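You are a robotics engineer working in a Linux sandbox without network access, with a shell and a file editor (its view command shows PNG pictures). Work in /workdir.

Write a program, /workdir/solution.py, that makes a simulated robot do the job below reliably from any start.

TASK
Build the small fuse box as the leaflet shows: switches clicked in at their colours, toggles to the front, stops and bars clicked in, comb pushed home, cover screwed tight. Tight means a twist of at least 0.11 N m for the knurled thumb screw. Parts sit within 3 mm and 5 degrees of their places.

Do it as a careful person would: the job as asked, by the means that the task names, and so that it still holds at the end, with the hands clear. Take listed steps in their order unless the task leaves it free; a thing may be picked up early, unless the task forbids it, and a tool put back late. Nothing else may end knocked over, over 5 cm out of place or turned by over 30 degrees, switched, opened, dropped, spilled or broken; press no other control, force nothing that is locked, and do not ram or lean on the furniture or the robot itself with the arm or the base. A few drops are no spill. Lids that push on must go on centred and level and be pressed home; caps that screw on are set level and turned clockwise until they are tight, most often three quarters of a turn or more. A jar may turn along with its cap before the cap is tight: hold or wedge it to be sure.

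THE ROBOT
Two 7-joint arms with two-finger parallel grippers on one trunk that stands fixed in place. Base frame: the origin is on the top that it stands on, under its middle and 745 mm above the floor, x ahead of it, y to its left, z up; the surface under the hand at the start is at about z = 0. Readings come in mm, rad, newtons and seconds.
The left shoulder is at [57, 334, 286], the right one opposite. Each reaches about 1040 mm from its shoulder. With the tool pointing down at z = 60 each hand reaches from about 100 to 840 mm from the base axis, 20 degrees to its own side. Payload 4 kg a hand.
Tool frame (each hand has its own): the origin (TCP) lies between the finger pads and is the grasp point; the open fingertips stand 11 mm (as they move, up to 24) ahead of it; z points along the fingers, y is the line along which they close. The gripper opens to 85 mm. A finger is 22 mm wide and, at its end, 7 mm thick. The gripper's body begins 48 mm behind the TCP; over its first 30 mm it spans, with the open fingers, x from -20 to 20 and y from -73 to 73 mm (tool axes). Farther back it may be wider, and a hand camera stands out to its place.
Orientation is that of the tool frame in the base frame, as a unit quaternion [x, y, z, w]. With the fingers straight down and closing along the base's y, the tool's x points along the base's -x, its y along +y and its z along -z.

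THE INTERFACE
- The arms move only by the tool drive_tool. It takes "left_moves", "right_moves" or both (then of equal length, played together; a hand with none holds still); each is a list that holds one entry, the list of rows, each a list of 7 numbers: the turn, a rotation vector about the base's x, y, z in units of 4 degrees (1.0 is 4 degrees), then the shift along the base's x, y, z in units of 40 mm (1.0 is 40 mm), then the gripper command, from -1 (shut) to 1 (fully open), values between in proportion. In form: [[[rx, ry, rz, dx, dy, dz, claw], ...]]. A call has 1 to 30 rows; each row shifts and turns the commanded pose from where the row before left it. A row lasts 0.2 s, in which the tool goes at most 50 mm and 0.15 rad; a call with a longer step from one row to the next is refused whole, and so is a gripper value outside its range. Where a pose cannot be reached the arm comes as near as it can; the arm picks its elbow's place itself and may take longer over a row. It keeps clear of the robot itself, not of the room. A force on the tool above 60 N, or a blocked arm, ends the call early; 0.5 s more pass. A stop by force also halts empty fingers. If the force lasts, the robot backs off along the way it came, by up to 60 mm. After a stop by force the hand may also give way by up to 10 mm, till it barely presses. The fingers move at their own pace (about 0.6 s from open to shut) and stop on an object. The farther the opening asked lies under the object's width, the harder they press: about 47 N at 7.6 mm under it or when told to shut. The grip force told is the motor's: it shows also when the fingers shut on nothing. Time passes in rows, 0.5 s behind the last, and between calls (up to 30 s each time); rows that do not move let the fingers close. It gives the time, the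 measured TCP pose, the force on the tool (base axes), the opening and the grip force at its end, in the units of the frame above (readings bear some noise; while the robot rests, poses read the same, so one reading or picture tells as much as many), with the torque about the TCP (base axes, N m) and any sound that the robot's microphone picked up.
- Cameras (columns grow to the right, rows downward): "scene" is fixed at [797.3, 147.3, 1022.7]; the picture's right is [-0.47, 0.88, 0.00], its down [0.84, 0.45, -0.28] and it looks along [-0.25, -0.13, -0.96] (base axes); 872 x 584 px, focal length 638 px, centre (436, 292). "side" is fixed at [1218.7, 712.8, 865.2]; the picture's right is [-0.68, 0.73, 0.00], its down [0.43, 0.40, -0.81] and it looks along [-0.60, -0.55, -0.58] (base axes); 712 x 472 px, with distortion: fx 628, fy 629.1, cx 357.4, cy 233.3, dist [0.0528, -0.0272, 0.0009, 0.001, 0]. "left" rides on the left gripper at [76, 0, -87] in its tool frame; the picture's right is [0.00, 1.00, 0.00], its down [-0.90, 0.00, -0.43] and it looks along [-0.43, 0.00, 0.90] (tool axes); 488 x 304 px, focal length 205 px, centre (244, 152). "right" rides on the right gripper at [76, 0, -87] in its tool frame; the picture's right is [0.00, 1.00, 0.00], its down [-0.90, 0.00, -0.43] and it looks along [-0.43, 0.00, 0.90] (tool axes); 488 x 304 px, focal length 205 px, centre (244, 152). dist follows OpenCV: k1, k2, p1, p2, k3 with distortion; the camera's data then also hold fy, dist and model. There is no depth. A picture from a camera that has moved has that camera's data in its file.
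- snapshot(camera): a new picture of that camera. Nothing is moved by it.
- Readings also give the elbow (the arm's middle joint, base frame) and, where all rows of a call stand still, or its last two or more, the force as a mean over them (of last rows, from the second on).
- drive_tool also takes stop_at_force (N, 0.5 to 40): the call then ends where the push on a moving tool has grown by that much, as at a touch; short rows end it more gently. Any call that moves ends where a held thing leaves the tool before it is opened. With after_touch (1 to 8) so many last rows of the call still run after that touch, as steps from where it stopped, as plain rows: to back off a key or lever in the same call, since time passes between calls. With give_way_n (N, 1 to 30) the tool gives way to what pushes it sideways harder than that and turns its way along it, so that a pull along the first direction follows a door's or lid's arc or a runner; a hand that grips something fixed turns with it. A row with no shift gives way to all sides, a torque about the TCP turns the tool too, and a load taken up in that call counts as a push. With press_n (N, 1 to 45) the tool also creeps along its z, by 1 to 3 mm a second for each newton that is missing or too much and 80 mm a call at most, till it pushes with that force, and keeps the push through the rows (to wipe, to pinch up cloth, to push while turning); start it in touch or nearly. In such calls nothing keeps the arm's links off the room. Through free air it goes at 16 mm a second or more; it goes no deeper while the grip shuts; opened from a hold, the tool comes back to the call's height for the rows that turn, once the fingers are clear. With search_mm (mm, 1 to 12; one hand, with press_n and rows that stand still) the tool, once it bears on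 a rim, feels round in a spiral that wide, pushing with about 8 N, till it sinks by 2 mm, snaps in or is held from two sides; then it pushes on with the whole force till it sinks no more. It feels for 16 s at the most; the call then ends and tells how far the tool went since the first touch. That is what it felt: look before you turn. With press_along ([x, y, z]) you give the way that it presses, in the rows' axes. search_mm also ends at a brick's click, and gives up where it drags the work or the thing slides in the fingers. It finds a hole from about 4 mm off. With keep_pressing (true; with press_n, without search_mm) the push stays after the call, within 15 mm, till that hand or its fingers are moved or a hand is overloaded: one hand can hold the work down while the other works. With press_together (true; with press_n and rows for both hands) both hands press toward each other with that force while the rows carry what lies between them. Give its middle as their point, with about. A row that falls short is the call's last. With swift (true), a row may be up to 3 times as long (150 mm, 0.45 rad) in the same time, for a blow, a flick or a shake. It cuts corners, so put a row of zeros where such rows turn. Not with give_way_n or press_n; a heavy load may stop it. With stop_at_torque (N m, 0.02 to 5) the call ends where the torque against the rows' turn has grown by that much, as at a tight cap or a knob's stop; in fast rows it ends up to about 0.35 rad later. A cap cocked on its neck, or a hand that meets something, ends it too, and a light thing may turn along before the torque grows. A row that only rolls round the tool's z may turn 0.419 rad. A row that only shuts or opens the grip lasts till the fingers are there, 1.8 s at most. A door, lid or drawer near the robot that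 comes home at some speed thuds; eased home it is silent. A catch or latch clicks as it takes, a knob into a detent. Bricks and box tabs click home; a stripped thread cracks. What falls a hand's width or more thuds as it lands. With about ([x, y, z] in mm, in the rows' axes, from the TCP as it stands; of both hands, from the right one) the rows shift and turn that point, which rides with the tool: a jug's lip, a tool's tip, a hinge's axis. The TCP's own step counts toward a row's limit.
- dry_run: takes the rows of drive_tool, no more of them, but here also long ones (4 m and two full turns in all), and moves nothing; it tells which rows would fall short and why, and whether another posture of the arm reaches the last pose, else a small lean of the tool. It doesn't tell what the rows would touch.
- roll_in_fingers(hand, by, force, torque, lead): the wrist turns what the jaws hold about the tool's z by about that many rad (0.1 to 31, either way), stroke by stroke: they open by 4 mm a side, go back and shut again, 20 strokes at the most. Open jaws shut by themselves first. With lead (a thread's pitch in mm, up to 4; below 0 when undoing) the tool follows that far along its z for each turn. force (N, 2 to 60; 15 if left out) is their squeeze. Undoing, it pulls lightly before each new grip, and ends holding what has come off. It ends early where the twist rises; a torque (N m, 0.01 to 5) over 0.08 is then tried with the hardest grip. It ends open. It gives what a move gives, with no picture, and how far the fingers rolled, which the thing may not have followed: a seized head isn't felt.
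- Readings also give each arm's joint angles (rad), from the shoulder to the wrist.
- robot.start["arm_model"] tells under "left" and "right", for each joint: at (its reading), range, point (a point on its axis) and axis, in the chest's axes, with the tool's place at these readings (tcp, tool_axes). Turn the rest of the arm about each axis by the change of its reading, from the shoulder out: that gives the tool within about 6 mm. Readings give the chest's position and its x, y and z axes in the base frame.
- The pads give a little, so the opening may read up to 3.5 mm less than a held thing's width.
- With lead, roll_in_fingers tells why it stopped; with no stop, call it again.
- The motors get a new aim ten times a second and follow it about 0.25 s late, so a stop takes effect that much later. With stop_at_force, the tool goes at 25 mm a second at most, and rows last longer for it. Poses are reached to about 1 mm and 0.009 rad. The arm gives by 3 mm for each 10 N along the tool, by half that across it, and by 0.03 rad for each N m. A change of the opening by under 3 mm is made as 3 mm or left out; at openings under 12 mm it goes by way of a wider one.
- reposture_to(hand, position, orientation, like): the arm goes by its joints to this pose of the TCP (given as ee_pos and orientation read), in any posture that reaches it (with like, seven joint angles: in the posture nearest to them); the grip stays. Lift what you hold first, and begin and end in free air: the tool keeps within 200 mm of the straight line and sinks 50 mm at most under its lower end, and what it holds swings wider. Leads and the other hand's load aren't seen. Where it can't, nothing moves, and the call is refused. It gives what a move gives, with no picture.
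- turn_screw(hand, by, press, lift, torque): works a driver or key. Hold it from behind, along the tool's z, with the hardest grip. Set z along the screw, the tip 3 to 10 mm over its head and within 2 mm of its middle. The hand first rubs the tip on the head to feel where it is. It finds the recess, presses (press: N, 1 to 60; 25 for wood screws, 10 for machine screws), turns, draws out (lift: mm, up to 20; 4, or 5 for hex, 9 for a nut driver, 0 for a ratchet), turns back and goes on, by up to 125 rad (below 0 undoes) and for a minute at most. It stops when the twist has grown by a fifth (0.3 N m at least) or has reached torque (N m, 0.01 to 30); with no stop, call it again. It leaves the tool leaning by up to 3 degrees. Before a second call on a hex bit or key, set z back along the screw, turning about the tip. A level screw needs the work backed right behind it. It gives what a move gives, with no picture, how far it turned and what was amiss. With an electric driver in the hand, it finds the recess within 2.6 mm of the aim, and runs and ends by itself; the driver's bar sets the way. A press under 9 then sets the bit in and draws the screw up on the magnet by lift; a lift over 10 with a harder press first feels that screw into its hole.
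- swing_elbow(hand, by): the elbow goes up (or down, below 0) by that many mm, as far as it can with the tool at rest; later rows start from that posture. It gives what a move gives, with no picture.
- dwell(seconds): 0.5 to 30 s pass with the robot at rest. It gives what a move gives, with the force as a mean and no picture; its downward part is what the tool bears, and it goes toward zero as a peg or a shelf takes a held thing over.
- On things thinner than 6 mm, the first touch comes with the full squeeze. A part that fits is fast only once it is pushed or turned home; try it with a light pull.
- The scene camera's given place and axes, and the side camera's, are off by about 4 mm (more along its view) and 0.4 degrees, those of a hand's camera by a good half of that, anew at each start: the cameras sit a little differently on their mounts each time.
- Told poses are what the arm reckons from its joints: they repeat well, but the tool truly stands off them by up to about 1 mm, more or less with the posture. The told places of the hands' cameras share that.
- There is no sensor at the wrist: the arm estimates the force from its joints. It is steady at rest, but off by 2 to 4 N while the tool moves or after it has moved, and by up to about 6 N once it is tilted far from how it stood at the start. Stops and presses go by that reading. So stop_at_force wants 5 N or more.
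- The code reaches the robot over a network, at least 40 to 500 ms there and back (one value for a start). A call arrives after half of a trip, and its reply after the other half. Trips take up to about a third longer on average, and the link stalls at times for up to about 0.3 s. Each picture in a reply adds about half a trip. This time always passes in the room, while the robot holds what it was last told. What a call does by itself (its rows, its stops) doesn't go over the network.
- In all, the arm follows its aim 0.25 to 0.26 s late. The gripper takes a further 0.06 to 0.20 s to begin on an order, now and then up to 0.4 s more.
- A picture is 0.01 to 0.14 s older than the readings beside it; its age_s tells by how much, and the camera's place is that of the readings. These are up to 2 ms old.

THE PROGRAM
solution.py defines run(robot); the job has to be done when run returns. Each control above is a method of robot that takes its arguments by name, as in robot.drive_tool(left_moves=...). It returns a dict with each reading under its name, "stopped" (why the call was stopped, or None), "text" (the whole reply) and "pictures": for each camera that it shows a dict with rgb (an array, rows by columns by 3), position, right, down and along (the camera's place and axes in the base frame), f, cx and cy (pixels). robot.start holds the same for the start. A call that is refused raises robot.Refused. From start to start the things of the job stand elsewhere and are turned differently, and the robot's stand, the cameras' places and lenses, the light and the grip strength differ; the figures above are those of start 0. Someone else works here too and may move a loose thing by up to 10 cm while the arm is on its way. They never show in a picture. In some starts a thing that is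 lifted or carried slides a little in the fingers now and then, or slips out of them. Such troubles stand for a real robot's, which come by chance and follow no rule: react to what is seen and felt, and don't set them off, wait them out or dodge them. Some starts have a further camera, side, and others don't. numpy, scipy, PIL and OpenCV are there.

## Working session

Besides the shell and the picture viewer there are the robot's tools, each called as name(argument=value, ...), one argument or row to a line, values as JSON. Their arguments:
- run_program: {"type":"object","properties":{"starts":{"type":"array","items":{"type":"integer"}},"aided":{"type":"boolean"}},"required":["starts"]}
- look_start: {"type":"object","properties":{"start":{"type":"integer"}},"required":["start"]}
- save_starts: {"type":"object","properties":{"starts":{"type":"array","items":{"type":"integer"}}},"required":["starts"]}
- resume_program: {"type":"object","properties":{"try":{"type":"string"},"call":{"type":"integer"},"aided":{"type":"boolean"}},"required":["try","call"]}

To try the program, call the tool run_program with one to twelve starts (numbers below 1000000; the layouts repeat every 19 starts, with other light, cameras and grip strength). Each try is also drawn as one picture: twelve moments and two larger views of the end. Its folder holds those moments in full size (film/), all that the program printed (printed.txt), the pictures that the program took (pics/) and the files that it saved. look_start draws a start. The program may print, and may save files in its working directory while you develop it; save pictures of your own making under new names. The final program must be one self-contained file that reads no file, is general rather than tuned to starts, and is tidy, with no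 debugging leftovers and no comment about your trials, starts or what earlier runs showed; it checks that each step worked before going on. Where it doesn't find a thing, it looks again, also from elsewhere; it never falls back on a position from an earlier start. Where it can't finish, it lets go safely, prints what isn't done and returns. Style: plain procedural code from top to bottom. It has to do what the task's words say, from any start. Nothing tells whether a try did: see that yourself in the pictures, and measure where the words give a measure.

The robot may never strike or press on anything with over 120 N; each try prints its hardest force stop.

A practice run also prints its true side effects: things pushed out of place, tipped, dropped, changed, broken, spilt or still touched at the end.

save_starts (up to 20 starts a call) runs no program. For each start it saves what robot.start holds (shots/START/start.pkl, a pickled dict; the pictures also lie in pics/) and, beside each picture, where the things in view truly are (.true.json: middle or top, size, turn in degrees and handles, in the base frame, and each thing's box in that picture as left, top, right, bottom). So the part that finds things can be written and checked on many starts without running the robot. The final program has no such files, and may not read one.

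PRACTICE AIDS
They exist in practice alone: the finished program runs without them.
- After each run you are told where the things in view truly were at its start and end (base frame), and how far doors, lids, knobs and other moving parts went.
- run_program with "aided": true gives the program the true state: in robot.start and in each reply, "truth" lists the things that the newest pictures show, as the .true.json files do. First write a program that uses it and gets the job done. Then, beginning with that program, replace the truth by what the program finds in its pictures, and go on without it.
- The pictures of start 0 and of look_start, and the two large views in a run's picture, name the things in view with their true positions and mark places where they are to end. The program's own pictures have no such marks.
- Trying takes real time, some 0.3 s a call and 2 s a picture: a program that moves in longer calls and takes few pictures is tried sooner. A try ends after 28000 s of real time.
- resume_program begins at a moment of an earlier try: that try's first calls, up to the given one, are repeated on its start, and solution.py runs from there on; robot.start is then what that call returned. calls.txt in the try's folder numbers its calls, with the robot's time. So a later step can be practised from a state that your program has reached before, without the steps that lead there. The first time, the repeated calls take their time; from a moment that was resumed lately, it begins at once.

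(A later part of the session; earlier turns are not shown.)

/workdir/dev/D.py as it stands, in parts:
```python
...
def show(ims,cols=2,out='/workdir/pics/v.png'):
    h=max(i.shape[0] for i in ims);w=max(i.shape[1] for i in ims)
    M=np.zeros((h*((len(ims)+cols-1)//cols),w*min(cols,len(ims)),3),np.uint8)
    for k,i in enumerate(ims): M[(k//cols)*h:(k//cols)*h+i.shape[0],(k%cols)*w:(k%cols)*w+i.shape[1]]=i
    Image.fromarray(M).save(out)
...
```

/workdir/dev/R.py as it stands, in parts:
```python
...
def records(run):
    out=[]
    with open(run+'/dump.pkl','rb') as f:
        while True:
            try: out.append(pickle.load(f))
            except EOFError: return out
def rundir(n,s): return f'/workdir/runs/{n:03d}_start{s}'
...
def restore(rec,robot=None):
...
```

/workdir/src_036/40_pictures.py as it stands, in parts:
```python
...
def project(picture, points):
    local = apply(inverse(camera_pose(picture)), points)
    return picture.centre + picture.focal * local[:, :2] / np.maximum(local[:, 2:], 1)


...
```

```bash
cd /workdir && python dev/sum.py 37 | cut -c1-600
```

```text
58  | 172:yel:thud 172:yel:DROPPED_yellow 178:yel:no_plan_2 194:yel:inspect_[300.8 194:yel:no_plan_2 197:yel:no_plan_2 213:yel:inspect_[302.1 213:yel:no_plan_2 233:yel:inspect_[302.1 249:yel:inspect_[466.7 249:yel:no_plan_2 END 3 cpu 42.53 
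59 darx3 yelx2 yelx0 | 102:dar:thud 102:dar:DROPPED_dark_s 108:dar:gone_blue_bar_ 131:dar:stopped 232:yel:thud 232:yel:DROPPED_yellow 251:yel:inspect_[459.7 285:yel:no_plan_0 306:yel:inspect_[459.7 306:yel:no_plan_0 321:yel:inspect_[459.7 336:yel:inspect_[502.7 352:yel:inspect_[701.2 368:yel:inspect_[304.2 368:yel:no_plan_0 373:yel:gone_blue_bar_ 385:yel:inspect_[459.7 399:yel:inspect_[502.7 409:yel:inspect_[701.2 421:yel:inspect_[304.2 421:yel:no_plan_0 426:yel:gone_blue_bar_ 442:yel:inspect_[459.7 454:yel:inspect_[502.7 469:yel:inspect_[701.2 484:yel:inspect_[304.2 484:yel:no_plan_0 END 4 cp
62 endx2 blux2 grex3 covx3 scrs37 scrs37 | 540:gre:thud 540:gre:DROPPED_green_ 657:cov:DROPPED_cover_ 661:cov:gone_screw_0.4 675:cov:inspect_[469.3 692:cov:inspect_[445.1 718:cov:DROPPED_cover_ 739:cov:inspect_[539.4 805:scr:stopped END 16 cpu 154.63 
64 redx2 | 50:red:thud 50:red:DROPPED_red_sw 72:red:inspect_[546., 359:pur:DROPPED_purple 363:pur:no_plan_1 377:pur:inspect_[435.8 377:pur:no_plan_1 382:pur:no_plan_1 397:pur:inspect_[439.4 397:pur:no_plan_1 413:pur:inspect_[439.4 413:pur:no_plan_1 END 7 cpu 54.55 
65 darx5 | 92:dar:thud 92:dar:DROPPED_dark_s 109:dar:inspect_[499.1 171:dar:stopped 171:dar:DROPPED_dark_s 418:pur:thud 418:pur:DROPPED_purple 436:pur:inspect_[376.6 436:pur:no_plan_1 448:pur:inspect_[407.7 448:pur:no_plan_1 453:pur:no_plan_1 467:pur:inspect_[406.8 467:pur:no_plan_1 488:pur:inspect_[407.2 488:pur:no_plan_1 END 7 cpu 81.20 
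67 yelx8 yelx0 | 175:yel:thud 175:yel:DROPPED_yellow 195:yel:inspect_[511.7 226:yel:stopped 234:yel:stopped 241:yel:stopped 274:yel:stopped 283:yel:stopped 288:yel:stopped 319:yel:stopped 326:yel:stopped 332:yel:stopped 354:yel:stopped 354:yel:DROPPED_yellow 376:yel:inspect_[662.6 403:yel:stopped 409:yel:stopped 416:yel:stopped 448:yel:stopped 456:yel:DROPPED_yellow 476:yel:inspect_[519.5 492:yel:inspect_[662.6 528:yel:no_plan_0 545:yel:inspect_[662.6 545:yel:no_plan_0 564:yel:inspect_[662.6 576:yel:inspect_[490.2 595:yel:inspect_[292.4 609:yel:inspect_[688., 609:yel:no_plan_0 (+11)
69 endx2 | 421:end:thud 421:end:DROPPED_end_st 443:end:inspect_[385.7 443:end:no_plan_0 460:end:inspect_[385.7 460:end:no_plan_0 481:end:inspect_[385.7 492:end:inspect_[491.3 509:end:inspect_[293.4 524:end:inspect_[689.3 524:end:no_plan_1 542:end:inspect_[531.6 542:end:no_plan_0 562:end:inspect_[531.6 578:end:inspect_[491.3 596:end:inspect_[293.4 610:end:inspect_[689.3 634:end:inspect_[532., 634:end:no_plan_0 END 9 cpu 110.39 
72 grex2 | 496:gre:thud 496:gre:DROPPED_green_ 502:gre:gone_screw_0.3 502:gre:gone_holder_0. 515:gre:inspect_[369.2 515:gre:no_plan_1 528:gre:inspect_[385.4 528:gre:no_plan_1 533:gre:no_plan_1 547:gre:inspect_[387.3 547:gre:no_plan_1 552:gre:gone_green_bar 568:gre:inspect_[386.7 568:gre:no_plan_1 END 11 cpu 81.58 
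switch 49 [0.57, 0.66, 0.66, 0.67, 0.68, 0.69, 0.7, 0.7, 0.71, 0.72]
stop 7 [0.0, 0.0, 0.67, 0.69, 0.7, 0.78, 0.81]
bar 3 [0.9, 0.94, 0.97]
comb 1 [0.88]
cover 1 [0.83]
screw 4 [0.75, 0.84, 0.88, 0.89]
```

```bash
cd /workdir/dev && cat > t34.py <<'E'
# crops of inspect pictures round a base-frame point
from R import *
import sys
ims=[]
for run,s,P,last in eval(sys.argv[1]):
    recs=[r for r in records(rundir(run,s)) if r['call']<=last and r['camera']!='scene'][-3:]
    for r in recs:
        p=restore(r);u,v=project(p,np.array([P],float))[0]
        S=2.2;im=cv2.resize(p.raw,None,fx=S,fy=S,interpolation=cv2.INTER_CUBIC);u,v=int(np.clip(u,0,488)*S),int(np.clip(v,0,304)*S)
        k=np.pad(im,((400,400),(400,400),(0,0)))[v+400-125:v+400+125,u+400-125:u+400+125].copy();cv2.putText(k,f'{s}:{r["call"]}',(3,15),0,0.5,(255,0,0),1);ims.append(k)
show(ims,6)
E
python t34.py "[(37,58,(301,-178,18),194),(37,59,(503,53,74),251),(37,64,(440,-123,35),377),(37,65,(407,-53,48),436),(37,67,(512,-111,49),195),(37,69,(195,-17,4),443),(37,72,(384,-21,42),515),(37,67,(512,-111,49),476)]"
```

```text
(no output)
```

View /workdir/pics/v.png

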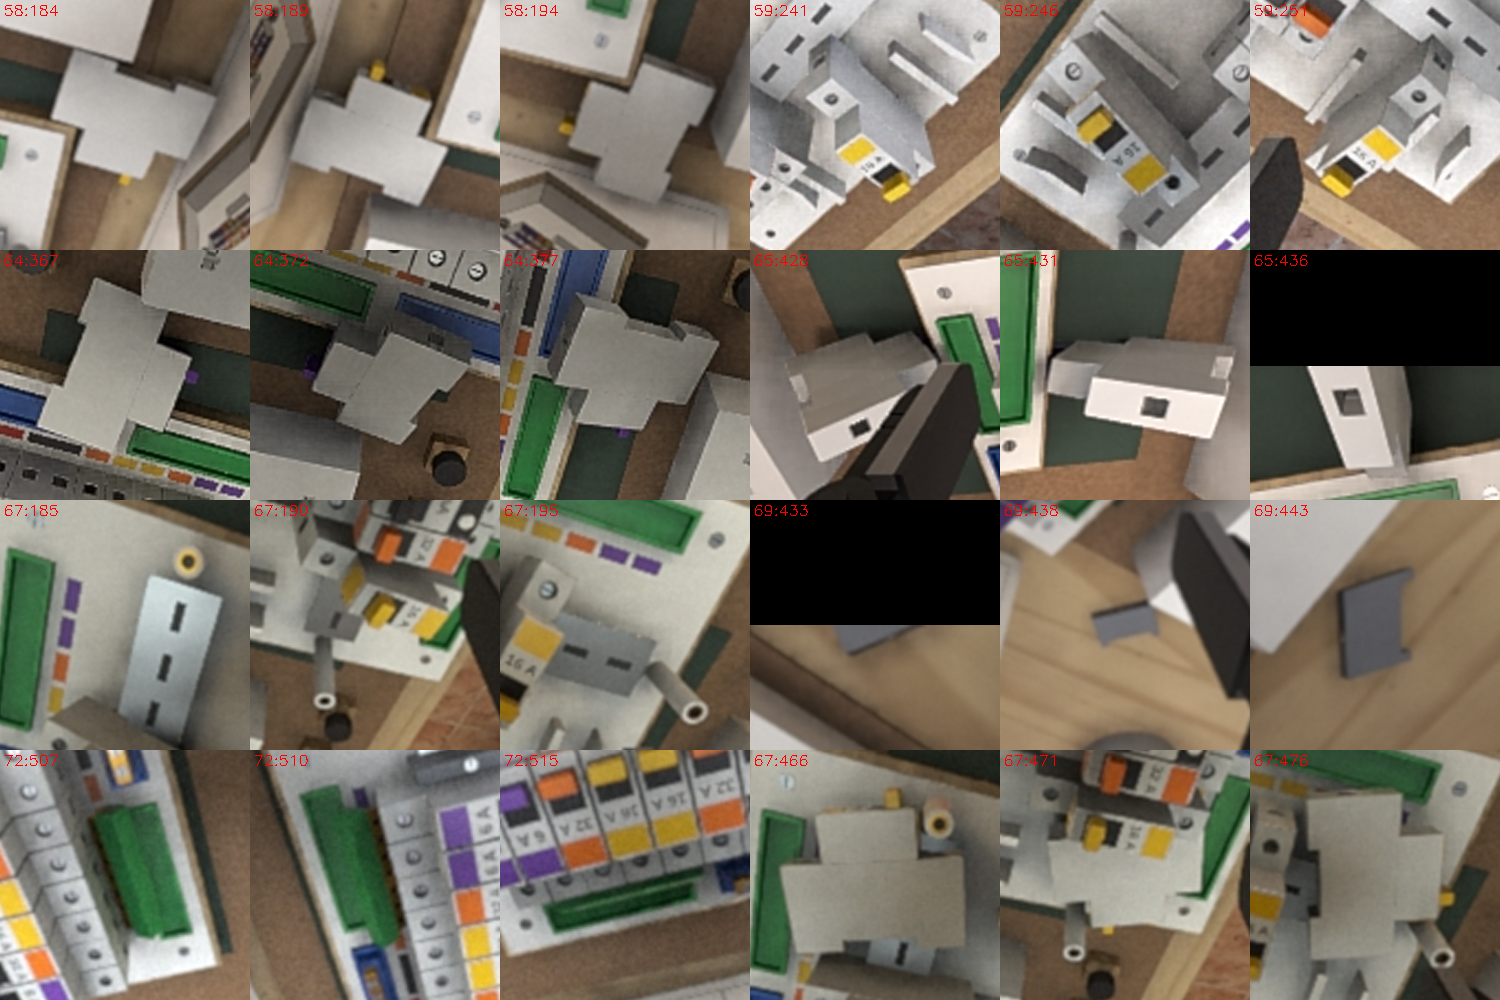

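```bash
cd /workdir/runs && f(){ awk -v a=$2 -v b=$3 '{c=substr($1,2)+0} c>=a && c<=b' 037_start$1/log.txt | grep -v "rests\|  base \|lined up" | cut -c1-135 | sed 's/tumbled [a-z]* [a-z]* /T /' | awk '!(/ T /&& n++>2){print} !/ T /{n=0}'; }; echo 59; f 59 228 306; echo 67; f 67 172 300
```

```text
59
[228 389]   TEST DROP yellow switch
[232 392]   * drive_tool None ['thud'] 
[232 393] DROPPED yellow switch [459.7,49.3,186.1] kit [70.3,-17.,175.2] ['thud']
[237 401] survey: missing ['yellow switch', 'holder', 'holder']
[251 430] inspect [459.7,49.3,186.1] ['yellow switch'] 3
[251 430] plan left cost 0.50 grip 45 True tool [386.8,131.1,192.5] -44.84 lean 0.08
[255 441]   spot left yellow switch [390.9,128.2,46.] 135.12 up 1.00 share 0.90 like 0.44
[255 441] plan left cost 0.01 grip 45 True tool [388.1,131.,192.5] -44.88 lean 0.08
[259 448]   near [-0.2,0.2,-0.1] 0.05 share 0.89 wide 61
[264 454]   gripped 45.10 F [0.5,-1.7,3.5] err [0.1,-0.7,1.1]
[266 457]   hold [0.1,0.3,0.4] [-0.1,-0.,0.1] share 0.99 firm 0.82 px 0.40  w 45.10
[271 463]   hold [0.2,-0.1,0.2] [-0.1,-0.,0.1] share 0.79 firm 0.62 px 0.36  w 45.10
[278 474]   down [-0.1,0.4,0.6] [0.8,-2.6,1.]
[281 476]   * drive_tool None ['snap'] 
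[281 477]   push -105.7:1 -105.6:8 -105.5:13 -104.2:18 ['snap'] [-2.4,0.8,17.5]
[285 482]   sits [-0.1,-0.1,-0.] 0.37 share 0.74
[285 482] ===== yellow switch cpu 46.45 MB 261
[285 482] no plan 0
[290 490] survey: missing ['yellow switch', 'holder', 'holder']
[306 521] inspect [459.7,49.3,186.1] ['yellow switch'] 3
[306 521] no plan 0
67
[175 340]   * drive_tool None ['thud'] 
[175 341] DROPPED yellow switch [511.7,-19.8,186.6] kit [12.4,-33.8,175.7] ['thud']
[181 354] survey: missing ['yellow switch', 'holder', 'holder']
[195 392] inspect [511.7,-19.8,186.6] ['yellow switch'] 3
[195 392] plan left cost 0.90 grip 45 True tool [626.7,109.4,192.5] -134.80 lean 0.08
[204 415]   spot left yellow switch [623.8,105.6,46.] 45.07 up 1.00 share 0.91 like 0.49
[204 415] plan left cost 0.01 grip 45 True tool [626.6,108.4,192.5] -134.93 lean 0.08
[210 424]   near [0.1,0.,-0.] 0.05 share 0.83 wide 61
[215 431]   gripped 44.80 F [0.1,1.5,0.6] err [-0.1,-0.4,-0.5]
[217 434]   hold [-0.,0.3,0.1] [-0.,-0.2,0.] share 0.91 firm 0.74 px 0.11  w 44.80
[222 448]   hold [0.4,-0.1,0.4] [-0.,0.,-0.] share 0.72 firm 0.55 px 0.78  w 44.80
[226 453]   * drive_tool stopped in row 2 (left hand): the force on the tool changed by as much as was asked; the c [] 
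[230 459]   hold [0.4,0.1,0.4] [-0.,0.1,-0.] share 0.71 firm 0.54 px 0.88  w 44.80
[234 464]   * drive_tool stopped in row 2 (left hand): the force on the tool changed by as much as was asked; the c [] 
[239 471]   hold [0.3,-0.,0.5] [-0.,0.,-0.] share 0.79 firm 0.62 px 0.82  w 44.80
[241 473]   * drive_tool stopped in row 2 (left hand): the force on the tool changed by as much as was asked; the c [] 
[242 479] put down at [662.,150.,46.] -134.94 z row [0.,-0.,1.] tool z [-0.,0.,-90.]
[249 494] plan left cost 0.01 grip 45 True tool [659.1,147.8,192.5] 45.06 lean 0.08
[253 497]   spot left yellow switch [662.5,151.9,46.] -134.61 up 1.00 share 0.85 like 0.49
[253 497] plan left cost 0.01 grip 45 True tool [659.7,149.,192.5] 45.39 lean 0.10
[258 504]   near [0.1,-0.5,-0.] 0.16 share 0.79 wide 61
[263 511]   gripped 44.80 F [0.8,-0.5,1.4] err [0.2,0.6,0.3]
[265 514]   hold [-0.,0.2,-0.3] [0.1,-0.,-0.] share 0.86 firm 0.69 px 0.26  w 44.80
[270 520]   hold [-0.2,-0.1,-0.1] [0.1,-0.1,-0.] share 0.85 firm 0.68 px 0.40  w 44.80
[274 525]   * drive_tool stopped in row 2 (left hand): the force on the tool changed by as much as was asked; the c [] 
[279 533]   hold [-0.1,-0.1,-0.2] [0.1,-0.1,-0.] share 0.82 firm 0.65 px 0.33  w 44.80
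[283 537]   * drive_tool stopped in row 2 (left hand): the force on the tool changed by as much as was asked; the c [] 
[286 543]   hold [-0.1,0.1,-0.2] [0.,-0.,-0.] share 0.78 firm 0.61 px 0.35  w 44.80
[288 546]   * drive_tool stopped in row 2 (left hand): the force on the tool changed by as much as was asked; the c [] 
[289 551] put down at [662.,150.,46.] -134.94 z row [0.,-0.,1.] tool z [-0.,0.,-90.]
[296 567] plan left cost 0.01 grip 45 True tool [659.3,146.5,192.5] 45.06 lean 0.08
[300 569]   spot left yellow switch [662.4,150.3,46.] -135.11 up 1.00 share 0.85 like 0.49
[300 569] plan left cost 0.01 grip 45 True tool [659.5,147.4,192.5] 44.89 lean 0.08
```

```bash
cd /workdir && echo "{}" > dev/test.txt && wc -l src/*.py && cat build.py && ls dev runs | head -80
```

```text
   10 src/00_head.py
   26 src/05_colours.py
   69 src/10_geometry.py
  168 src/20_arm.py
   16 src/25_debug.py
  170 src/30_shapes.py
  232 src/35_parts.py
  235 src/40_pictures.py
  322 src/45_finding.py
  198 src/50_planning.py
  197 src/60_handling.py
  299 src/65_fasten.py
   59 src/70_job.py
 2001 total
"""concatenates src/*.py into solution.py; 'final' strips the debug lines"""
import glob,sys,re
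final='final' in sys.argv
parts=[open(f).read().strip('\n') for f in sorted(glob.glob('/workdir/src/*.py'))]
text=parts[0]+'\n\n'+'\n\n\n'.join(parts[1:])+'\n'
if final:
    out=[]
    for l in text.split('\n'):
        if '#DBG' in l:
            rest=l.split('#DBG',1)[1]
            if rest.strip(): out.append(rest)
        else: out.append(l)
    text='\n'.join(out)
open('/workdir/solution.py','w').write(text)
print(len(text.split('\n')),'lines')
dev:
D.py
L.py
R.py
V.py
__pycache__
both.sh
bundle.py
cal.pkl
dims.pkl
dims.py
kin.py
lib0.py
lint.py
mounts.pkl
pn.py
resume.py
src_old
stats.py
sum.py
t1.py
t10.py
t11.py
t12.py
t13.py
t14.py
t15.py
t16.py
t17.py
t18.py
t19.py
t2.py
t20.py
t21.py
t22.py
t23.py
t24.py
t25.py
t26.py
t27.py
t28.py
t29.py
t3.py
t30.py
t31.py
t32.py
t33.py
t34.py
t4.py
t5.py
t6.py
t7.py
t8.py
t9.py
test.txt
tones.pkl
x_comb.py
x_ref.py
x_rel.py

runs:
002_start15
003_start15
004_start15
005_start34
007_start15
008_start15
009_start15
010_start15
011_start15
012_start15
013_start15
014_start15
015_start15
016_start15
017_start15
018_start15
019_start15
020_start15
021_start1
```

```bash
cd /workdir && cat src/00_head.py src/05_colours.py src/10_geometry.py src/20_arm.py src/25_debug.py
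```

```text
"""Builds the small fuse box as its leaflet shows."""

import re
from functools import cache
from types import SimpleNamespace

import cv2
import numpy as np
from scipy.spatial.transform import Rotation

# Colours of top faces, as logarithms relative to the mat: brightness, red over green, green over blue;
# then how much each of the three varies. Side faces are darker and paler.
PALETTE = {
    "mat": (0.0, 0.0, 0.0, 0.28, 0.04, 0.045),
    "pad": (-0.35, -0.43, -0.16, 0.28, 0.06, 0.04),
    "table": (0.45, -0.055, 0.02, 0.22, 0.04, 0.05),
    "white": (0.91, -0.2, -0.21, 0.25, 0.05, 0.05),
    "grey": (0.68, -0.19, -0.2, 0.27, 0.05, 0.05),
    "steel": (0.7, -0.22, -0.24, 0.35, 0.045, 0.045),
    "slate": (0.04, -0.19, -0.22, 0.27, 0.06, 0.06),
    "dark": (-0.3, -0.18, -0.22, 0.35, 0.06, 0.06),
    "red": (0.1, 0.75, -0.17, 0.3, 0.3, 0.07),
    "orange": (0.33, 0.33, 0.35, 0.3, 0.12, 0.28),
    "yellow": (0.48, -0.02, 0.8, 0.25, 0.06, 0.38),
    "purple": (0.25, 0.1, -0.78, 0.27, 0.11, 0.2),
    "blue": (0.05, -0.5, -0.72, 0.33, 0.15, 0.15),
    "green": (-0.02, -0.8, 0.25, 0.33, 0.22, 0.14),
    "brass": (0.3, -0.06, 0.2, 0.5, 0.1, 0.28),
    "copper": (0.25, 0.22, 0.13, 0.5, 0.11, 0.15),
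    "wood": (0.35, -0.04, 0.04, 0.33, 0.06, 0.08),
    "mask": (-0.8, -0.12, -0.15, 0.5, 0.08, 0.08),
}
COLOURS = list(PALETTE)
TONES = np.float32(list(PALETTE.values()))
TONES = np.float32([*TONES, *(TONES * [1, 0.8, 0.8, 1.1, 1, 1] - [0.48, 0, 0, 0, 0, 0])])
MAT, PAD, TABLE, MASK = map(COLOURS.index, ("mat", "pad", "table", "mask"))
# ---------------------------------------------------------------- geometry

def turn(vector):
    """Rotation matrix of a rotation vector."""
    return cv2.Rodrigues(np.asarray(vector, float).reshape(3, 1))[0]


def turn_vector(matrix):
    return Rotation.from_matrix(matrix[:3, :3]).as_rotvec()


def pose_of(matrix=None, place=(0, 0, 0)):
    pose = np.eye(4)
    if matrix is not None:
        pose[:3, :3] = matrix
    pose[:3, 3] = place
    return pose


def shift(x=0.0, y=0.0, z=0.0):
    return pose_of(None, (x, y, z))


def about_x(degrees):
    return pose_of(turn([np.radians(degrees), 0, 0]))


def about_y(degrees):
    return pose_of(turn([0, np.radians(degrees), 0]))


def about_z(degrees):
    return pose_of(turn([0, 0, np.radians(degrees)]))


def inverse(pose):
    back = pose[:3, :3].T
    return pose_of(back, -back @ pose[:3, 3])


def apply(pose, points):
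    return np.asarray(points, float) @ pose[:3, :3].T + pose[:3, 3]


def unit(vector):
    return vector / np.maximum(np.linalg.norm(vector, axis=-1, keepdims=True), 1e-12)


def placed(pose, place):
    """The same orientation at another place."""
    return pose_of(pose[:3, :3], place)


def raised(pose, height):
    """The same pose at another height."""
    return placed(pose, (pose[0, 3], pose[1, 3], height))


def gap_between(a, b):
    """Distance in mm and angle in degrees between two poses."""
    angle = np.linalg.norm(turn_vector(a[:3, :3] @ b[:3, :3].T))
    return np.linalg.norm(a[:3, 3] - b[:3, 3]), np.degrees(angle)


def heading(vector):
    return np.degrees(np.arctan2(vector[1], vector[0]))


POINT_DOWN = about_y(180)
# ---------------------------------------------------------------- the arms

HANDS = ("left", "right")
OPEN = 85.0

state = SimpleNamespace()
state.calls = 0  #DBG


class Dropped(Exception):
    """The held thing has slipped out of the fingers."""


def log(*words):  #DBG
    text = " ".join(f"{word:.2f}" if isinstance(word, (float, np.floating)) else np.array2string(word, precision=1, suppress_small=True, separator=",").replace(" ", "") if isinstance(word, np.ndarray) else str(word) for word in words)  #DBG
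    open("log.txt", "a").write(f"[{state.calls} {state.readings['clock']:.0f}] {text}\n")  #DBG
#DBG
#DBG
def command(name, **arguments):
    """One call of the robot; its readings are kept."""
    state.calls += 1  #DBG
    reply = getattr(state.robot, name)(**arguments)
    if reply.get("stopped") or "heard" in reply["text"] or "out of reach" in reply["text"]: log("  *", name, str(reply.get("stopped"))[:90], re.findall(r"heard: (.*)", reply["text"]), "out of reach" * ("out of reach" in reply["text"]))  #DBG
    state.readings.update(reply)
    state.heard += re.findall(r"heard: (.*)", reply["text"])
    return reply


def tool(hand):
    matrix = Rotation.from_quat(state.readings[hand + "_orientation"]).as_matrix()
    return pose_of(matrix, state.readings[hand + "_ee_pos"])


def joints(hand):
    return np.array(state.readings[hand + "_joint angles"])


def force(hand):
    return np.array(state.readings[hand + "_wrist_force"])


def opening(hand):
    return state.readings[hand + "_grip_width"]


def other(hand):
    return "left" if hand == "right" else "right"


def check_grip(hand):
    if state.held and state.held.hand == hand and (opening(hand) < 1.5 or "left the tool" in state.readings["text"]):
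        raise Dropped


def chain(hand, angles):
    """Tool pose, joint points and joint axes of an arm at these joint angles."""
    model = state.arms[hand]
    matrix, offset = np.eye(3), model.chest
    points, axes = [], []
    for point, axis, change in zip(model.point, unit(model.axis), angles - model.at):
        points.append(matrix @ point + offset)
        axes.append(matrix @ axis)
        matrix = matrix @ turn(axis * change)
        offset = points[-1] - matrix @ point
    return pose_of(matrix @ model.tool_axes.T, matrix @ model.tcp + offset), np.array(points), np.array(axes)


def posture_for(hand, goal):
    """Joint angles for a tool pose with the elbow at its highest, and their strain (0 easy, over 1 at a limit)."""
    model = state.arms[hand]
    upper, fore, last = model.lengths
    wrist = goal[:3, 3] - last * goal[:3, 2] - model.shoulder
    bend = (wrist @ wrist - upper ** 2 - fore ** 2) / (2 * upper * fore)
    if abs(bend) > 0.975:
        return None, np.inf
    bend, swing = np.arccos(bend), np.arctan2(wrist[1], wrist[0])
    lift = np.arctan2(np.hypot(*wrist[:2]), wrist[2]) - np.arctan2(fore * np.sin(bend), upper + fore * np.cos(bend))
    rest = (turn([0, 0, swing]) @ turn([0, lift + bend, 0])).T @ goal[:3, :3] @ model.upright.T
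    side = 1 if rest[0, 2] > 0 else -1
    angles = model.signs * [swing, lift, 0, bend, np.arctan2(side * rest[1, 2], side * rest[0, 2]),
                            side * np.arccos(np.clip(rest[2, 2], -1, 1)),
                            np.arctan2(side * rest[2, 1], -side * rest[2, 0])]
    room = np.minimum(angles - model.range[:, 0], model.range[:, 1] - angles)
    tight = np.r_[1 - room / 0.3, 1 - (bend - 0.25) / 0.4, 1 - abs(angles[5]) / 0.4]
    return angles, np.maximum(tight, 0).sum() + (np.inf if room.min() < 0.04 else 0)


def between(start, goal, step=45.0):
    """Poses on the straight way to the goal, a row apart."""
    rotation, way = turn_vector(goal @ inverse(start)), goal[:3, 3] - start[:3, 3]
    count = int(max(np.linalg.norm(way) / step, np.linalg.norm(rotation) / 0.14)) + 1
    return [pose_of(turn(rotation * part) @ start[:3, :3], start[:3, 3] + way * part)
            for part in np.arange(1, count + 1) / count]


def drive(hand, poses, width=None, **options):
    """Play the poses as rows. Gives the last reply."""
    if width is not None:
        state.width[hand] = width
    claw = float(np.clip(2 * state.width[hand] / OPEN - 1, -1, 1))
    for first in range(0, len(poses), 30):
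        rows, last = [], state.aim[hand]
        for pose in poses[first:first + 30]:
            rotation = np.degrees(turn_vector(pose @ inverse(last))) / 4
            rows.append([*map(float, rotation), *map(float, (pose[:3, 3] - last[:3, 3]) / 40), claw])
            last = pose
        reply = command("drive_tool", **{hand + "_moves": [rows]}, **options)
        cut_short = reply["stopped"] or "out of reach" in reply["text"]
        state.aim[hand] = tool(hand) if cut_short else last
        check_grip(hand)
        if cut_short:
            break
    return reply


def move(hand, *goals, width=None, step=45.0, **options):
    """Go straight from one goal to the next."""
    starts = [state.aim[hand], *goals]
    return drive(hand, [pose for start, goal in zip(starts, goals) for pose in between(start, goal, step)],
                 width, **options)


def settle(hand, goal, width=None, step=45.0):
    """Go to a goal in free air and take out what the arm stands off its aim."""
    move(hand, goal, width=width, step=step)
    for _ in range(2):
        distance, angle = gap_between(tool(hand), goal)
        if distance < 0.5 and angle < 0.3:
            break
        state.aim[hand] = tool(hand)
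        move(hand, goal)
    return gap_between(tool(hand), goal)[0] < 2.5


def set_fingers(hand, width):
    return drive(hand, [state.aim[hand]], width)


def reposture(hand, goal):
    """Go by the joints to a pose, in shorter legs where a way is refused. False where it can't be done."""
    start, end, done, leg = joints(hand), posture_for(hand, goal)[0], 0.0, 1.0
    while end is not None and done < 1 and leg > 0.05:
        part = min(done + leg, 1)
        angles = start + part * (end - start)
        pose = goal if part == 1 else chain(hand, angles)[0]
        try:
            command("reposture_to", hand=hand, position=pose[:3, 3].tolist(), like=angles.tolist(),
                    orientation=Rotation.from_matrix(pose[:3, :3]).as_quat().tolist())
            done = part
        except state.robot.Refused:
            state.calls -= 1; log("REFUSED", done, part)  #DBG
            leg = (part - done) / 2
        state.aim[hand] = tool(hand)
        check_grip(hand)
    return done == 1


def take_over(robot):
    start = robot.start
    state.robot, state.readings, state.heard, state.held, state.arms = robot, dict(start), [], None, {}
    for hand in HANDS:
        model = SimpleNamespace(**{key: np.array(value, float) for key, value in start["arm_model"][hand].items()})
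        model.chest, state.arms[hand] = np.array(start["chest position"], float), model
        pose, points, axes = chain(hand, np.zeros(7))
        model.shoulder, model.upright = np.r_[points[0, :2], points[1, 2]], pose[:3, :3]
        model.lengths, model.signs = np.diff(np.r_[points[1::2, 2], pose[2, 3]]), np.sign(axes.sum(axis=1))
    state.aim = {hand: tool(hand) for hand in HANDS}
    state.width = {hand: OPEN for hand in HANDS}
import os, pickle, time, resource  #DBG
#DBG
#DBG
def dump(camera, data):  #DBG
    record = dict(call=state.calls, camera=camera, data={k: v for k, v in data.items() if k != "rgb"},  #DBG
                  jpg=cv2.imencode(".png", np.asarray(data["rgb"]))[1], mount=dict(state.mount), mat_tones=dict(state.mat_tones),  #DBG
                  readings={k: v for k, v in state.readings.items() if k not in ("pictures", "arm_model")},  #DBG
                  things=[{k: v for k, v in vars(t).items() if k not in ("kind", "views")} for t in state.things], built=list(state.built),  #DBG
                  bench=getattr(state, "bench", None), held=[t is state.held for t in state.things], lens=state.lens, width=dict(state.width), aim=dict(state.aim))  #DBG
    with open("dump.pkl", "ab") as file:  #DBG
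        pickle.dump(record, file)  #DBG
#DBG
#DBG
state.built = []  #DBG
TEST = eval(open("/workdir/dev/test.txt").read())  #DBG
CHANCE = np.random.default_rng(int(time.time() * 1000) % 100000 + os.getpid())  #DBG
```

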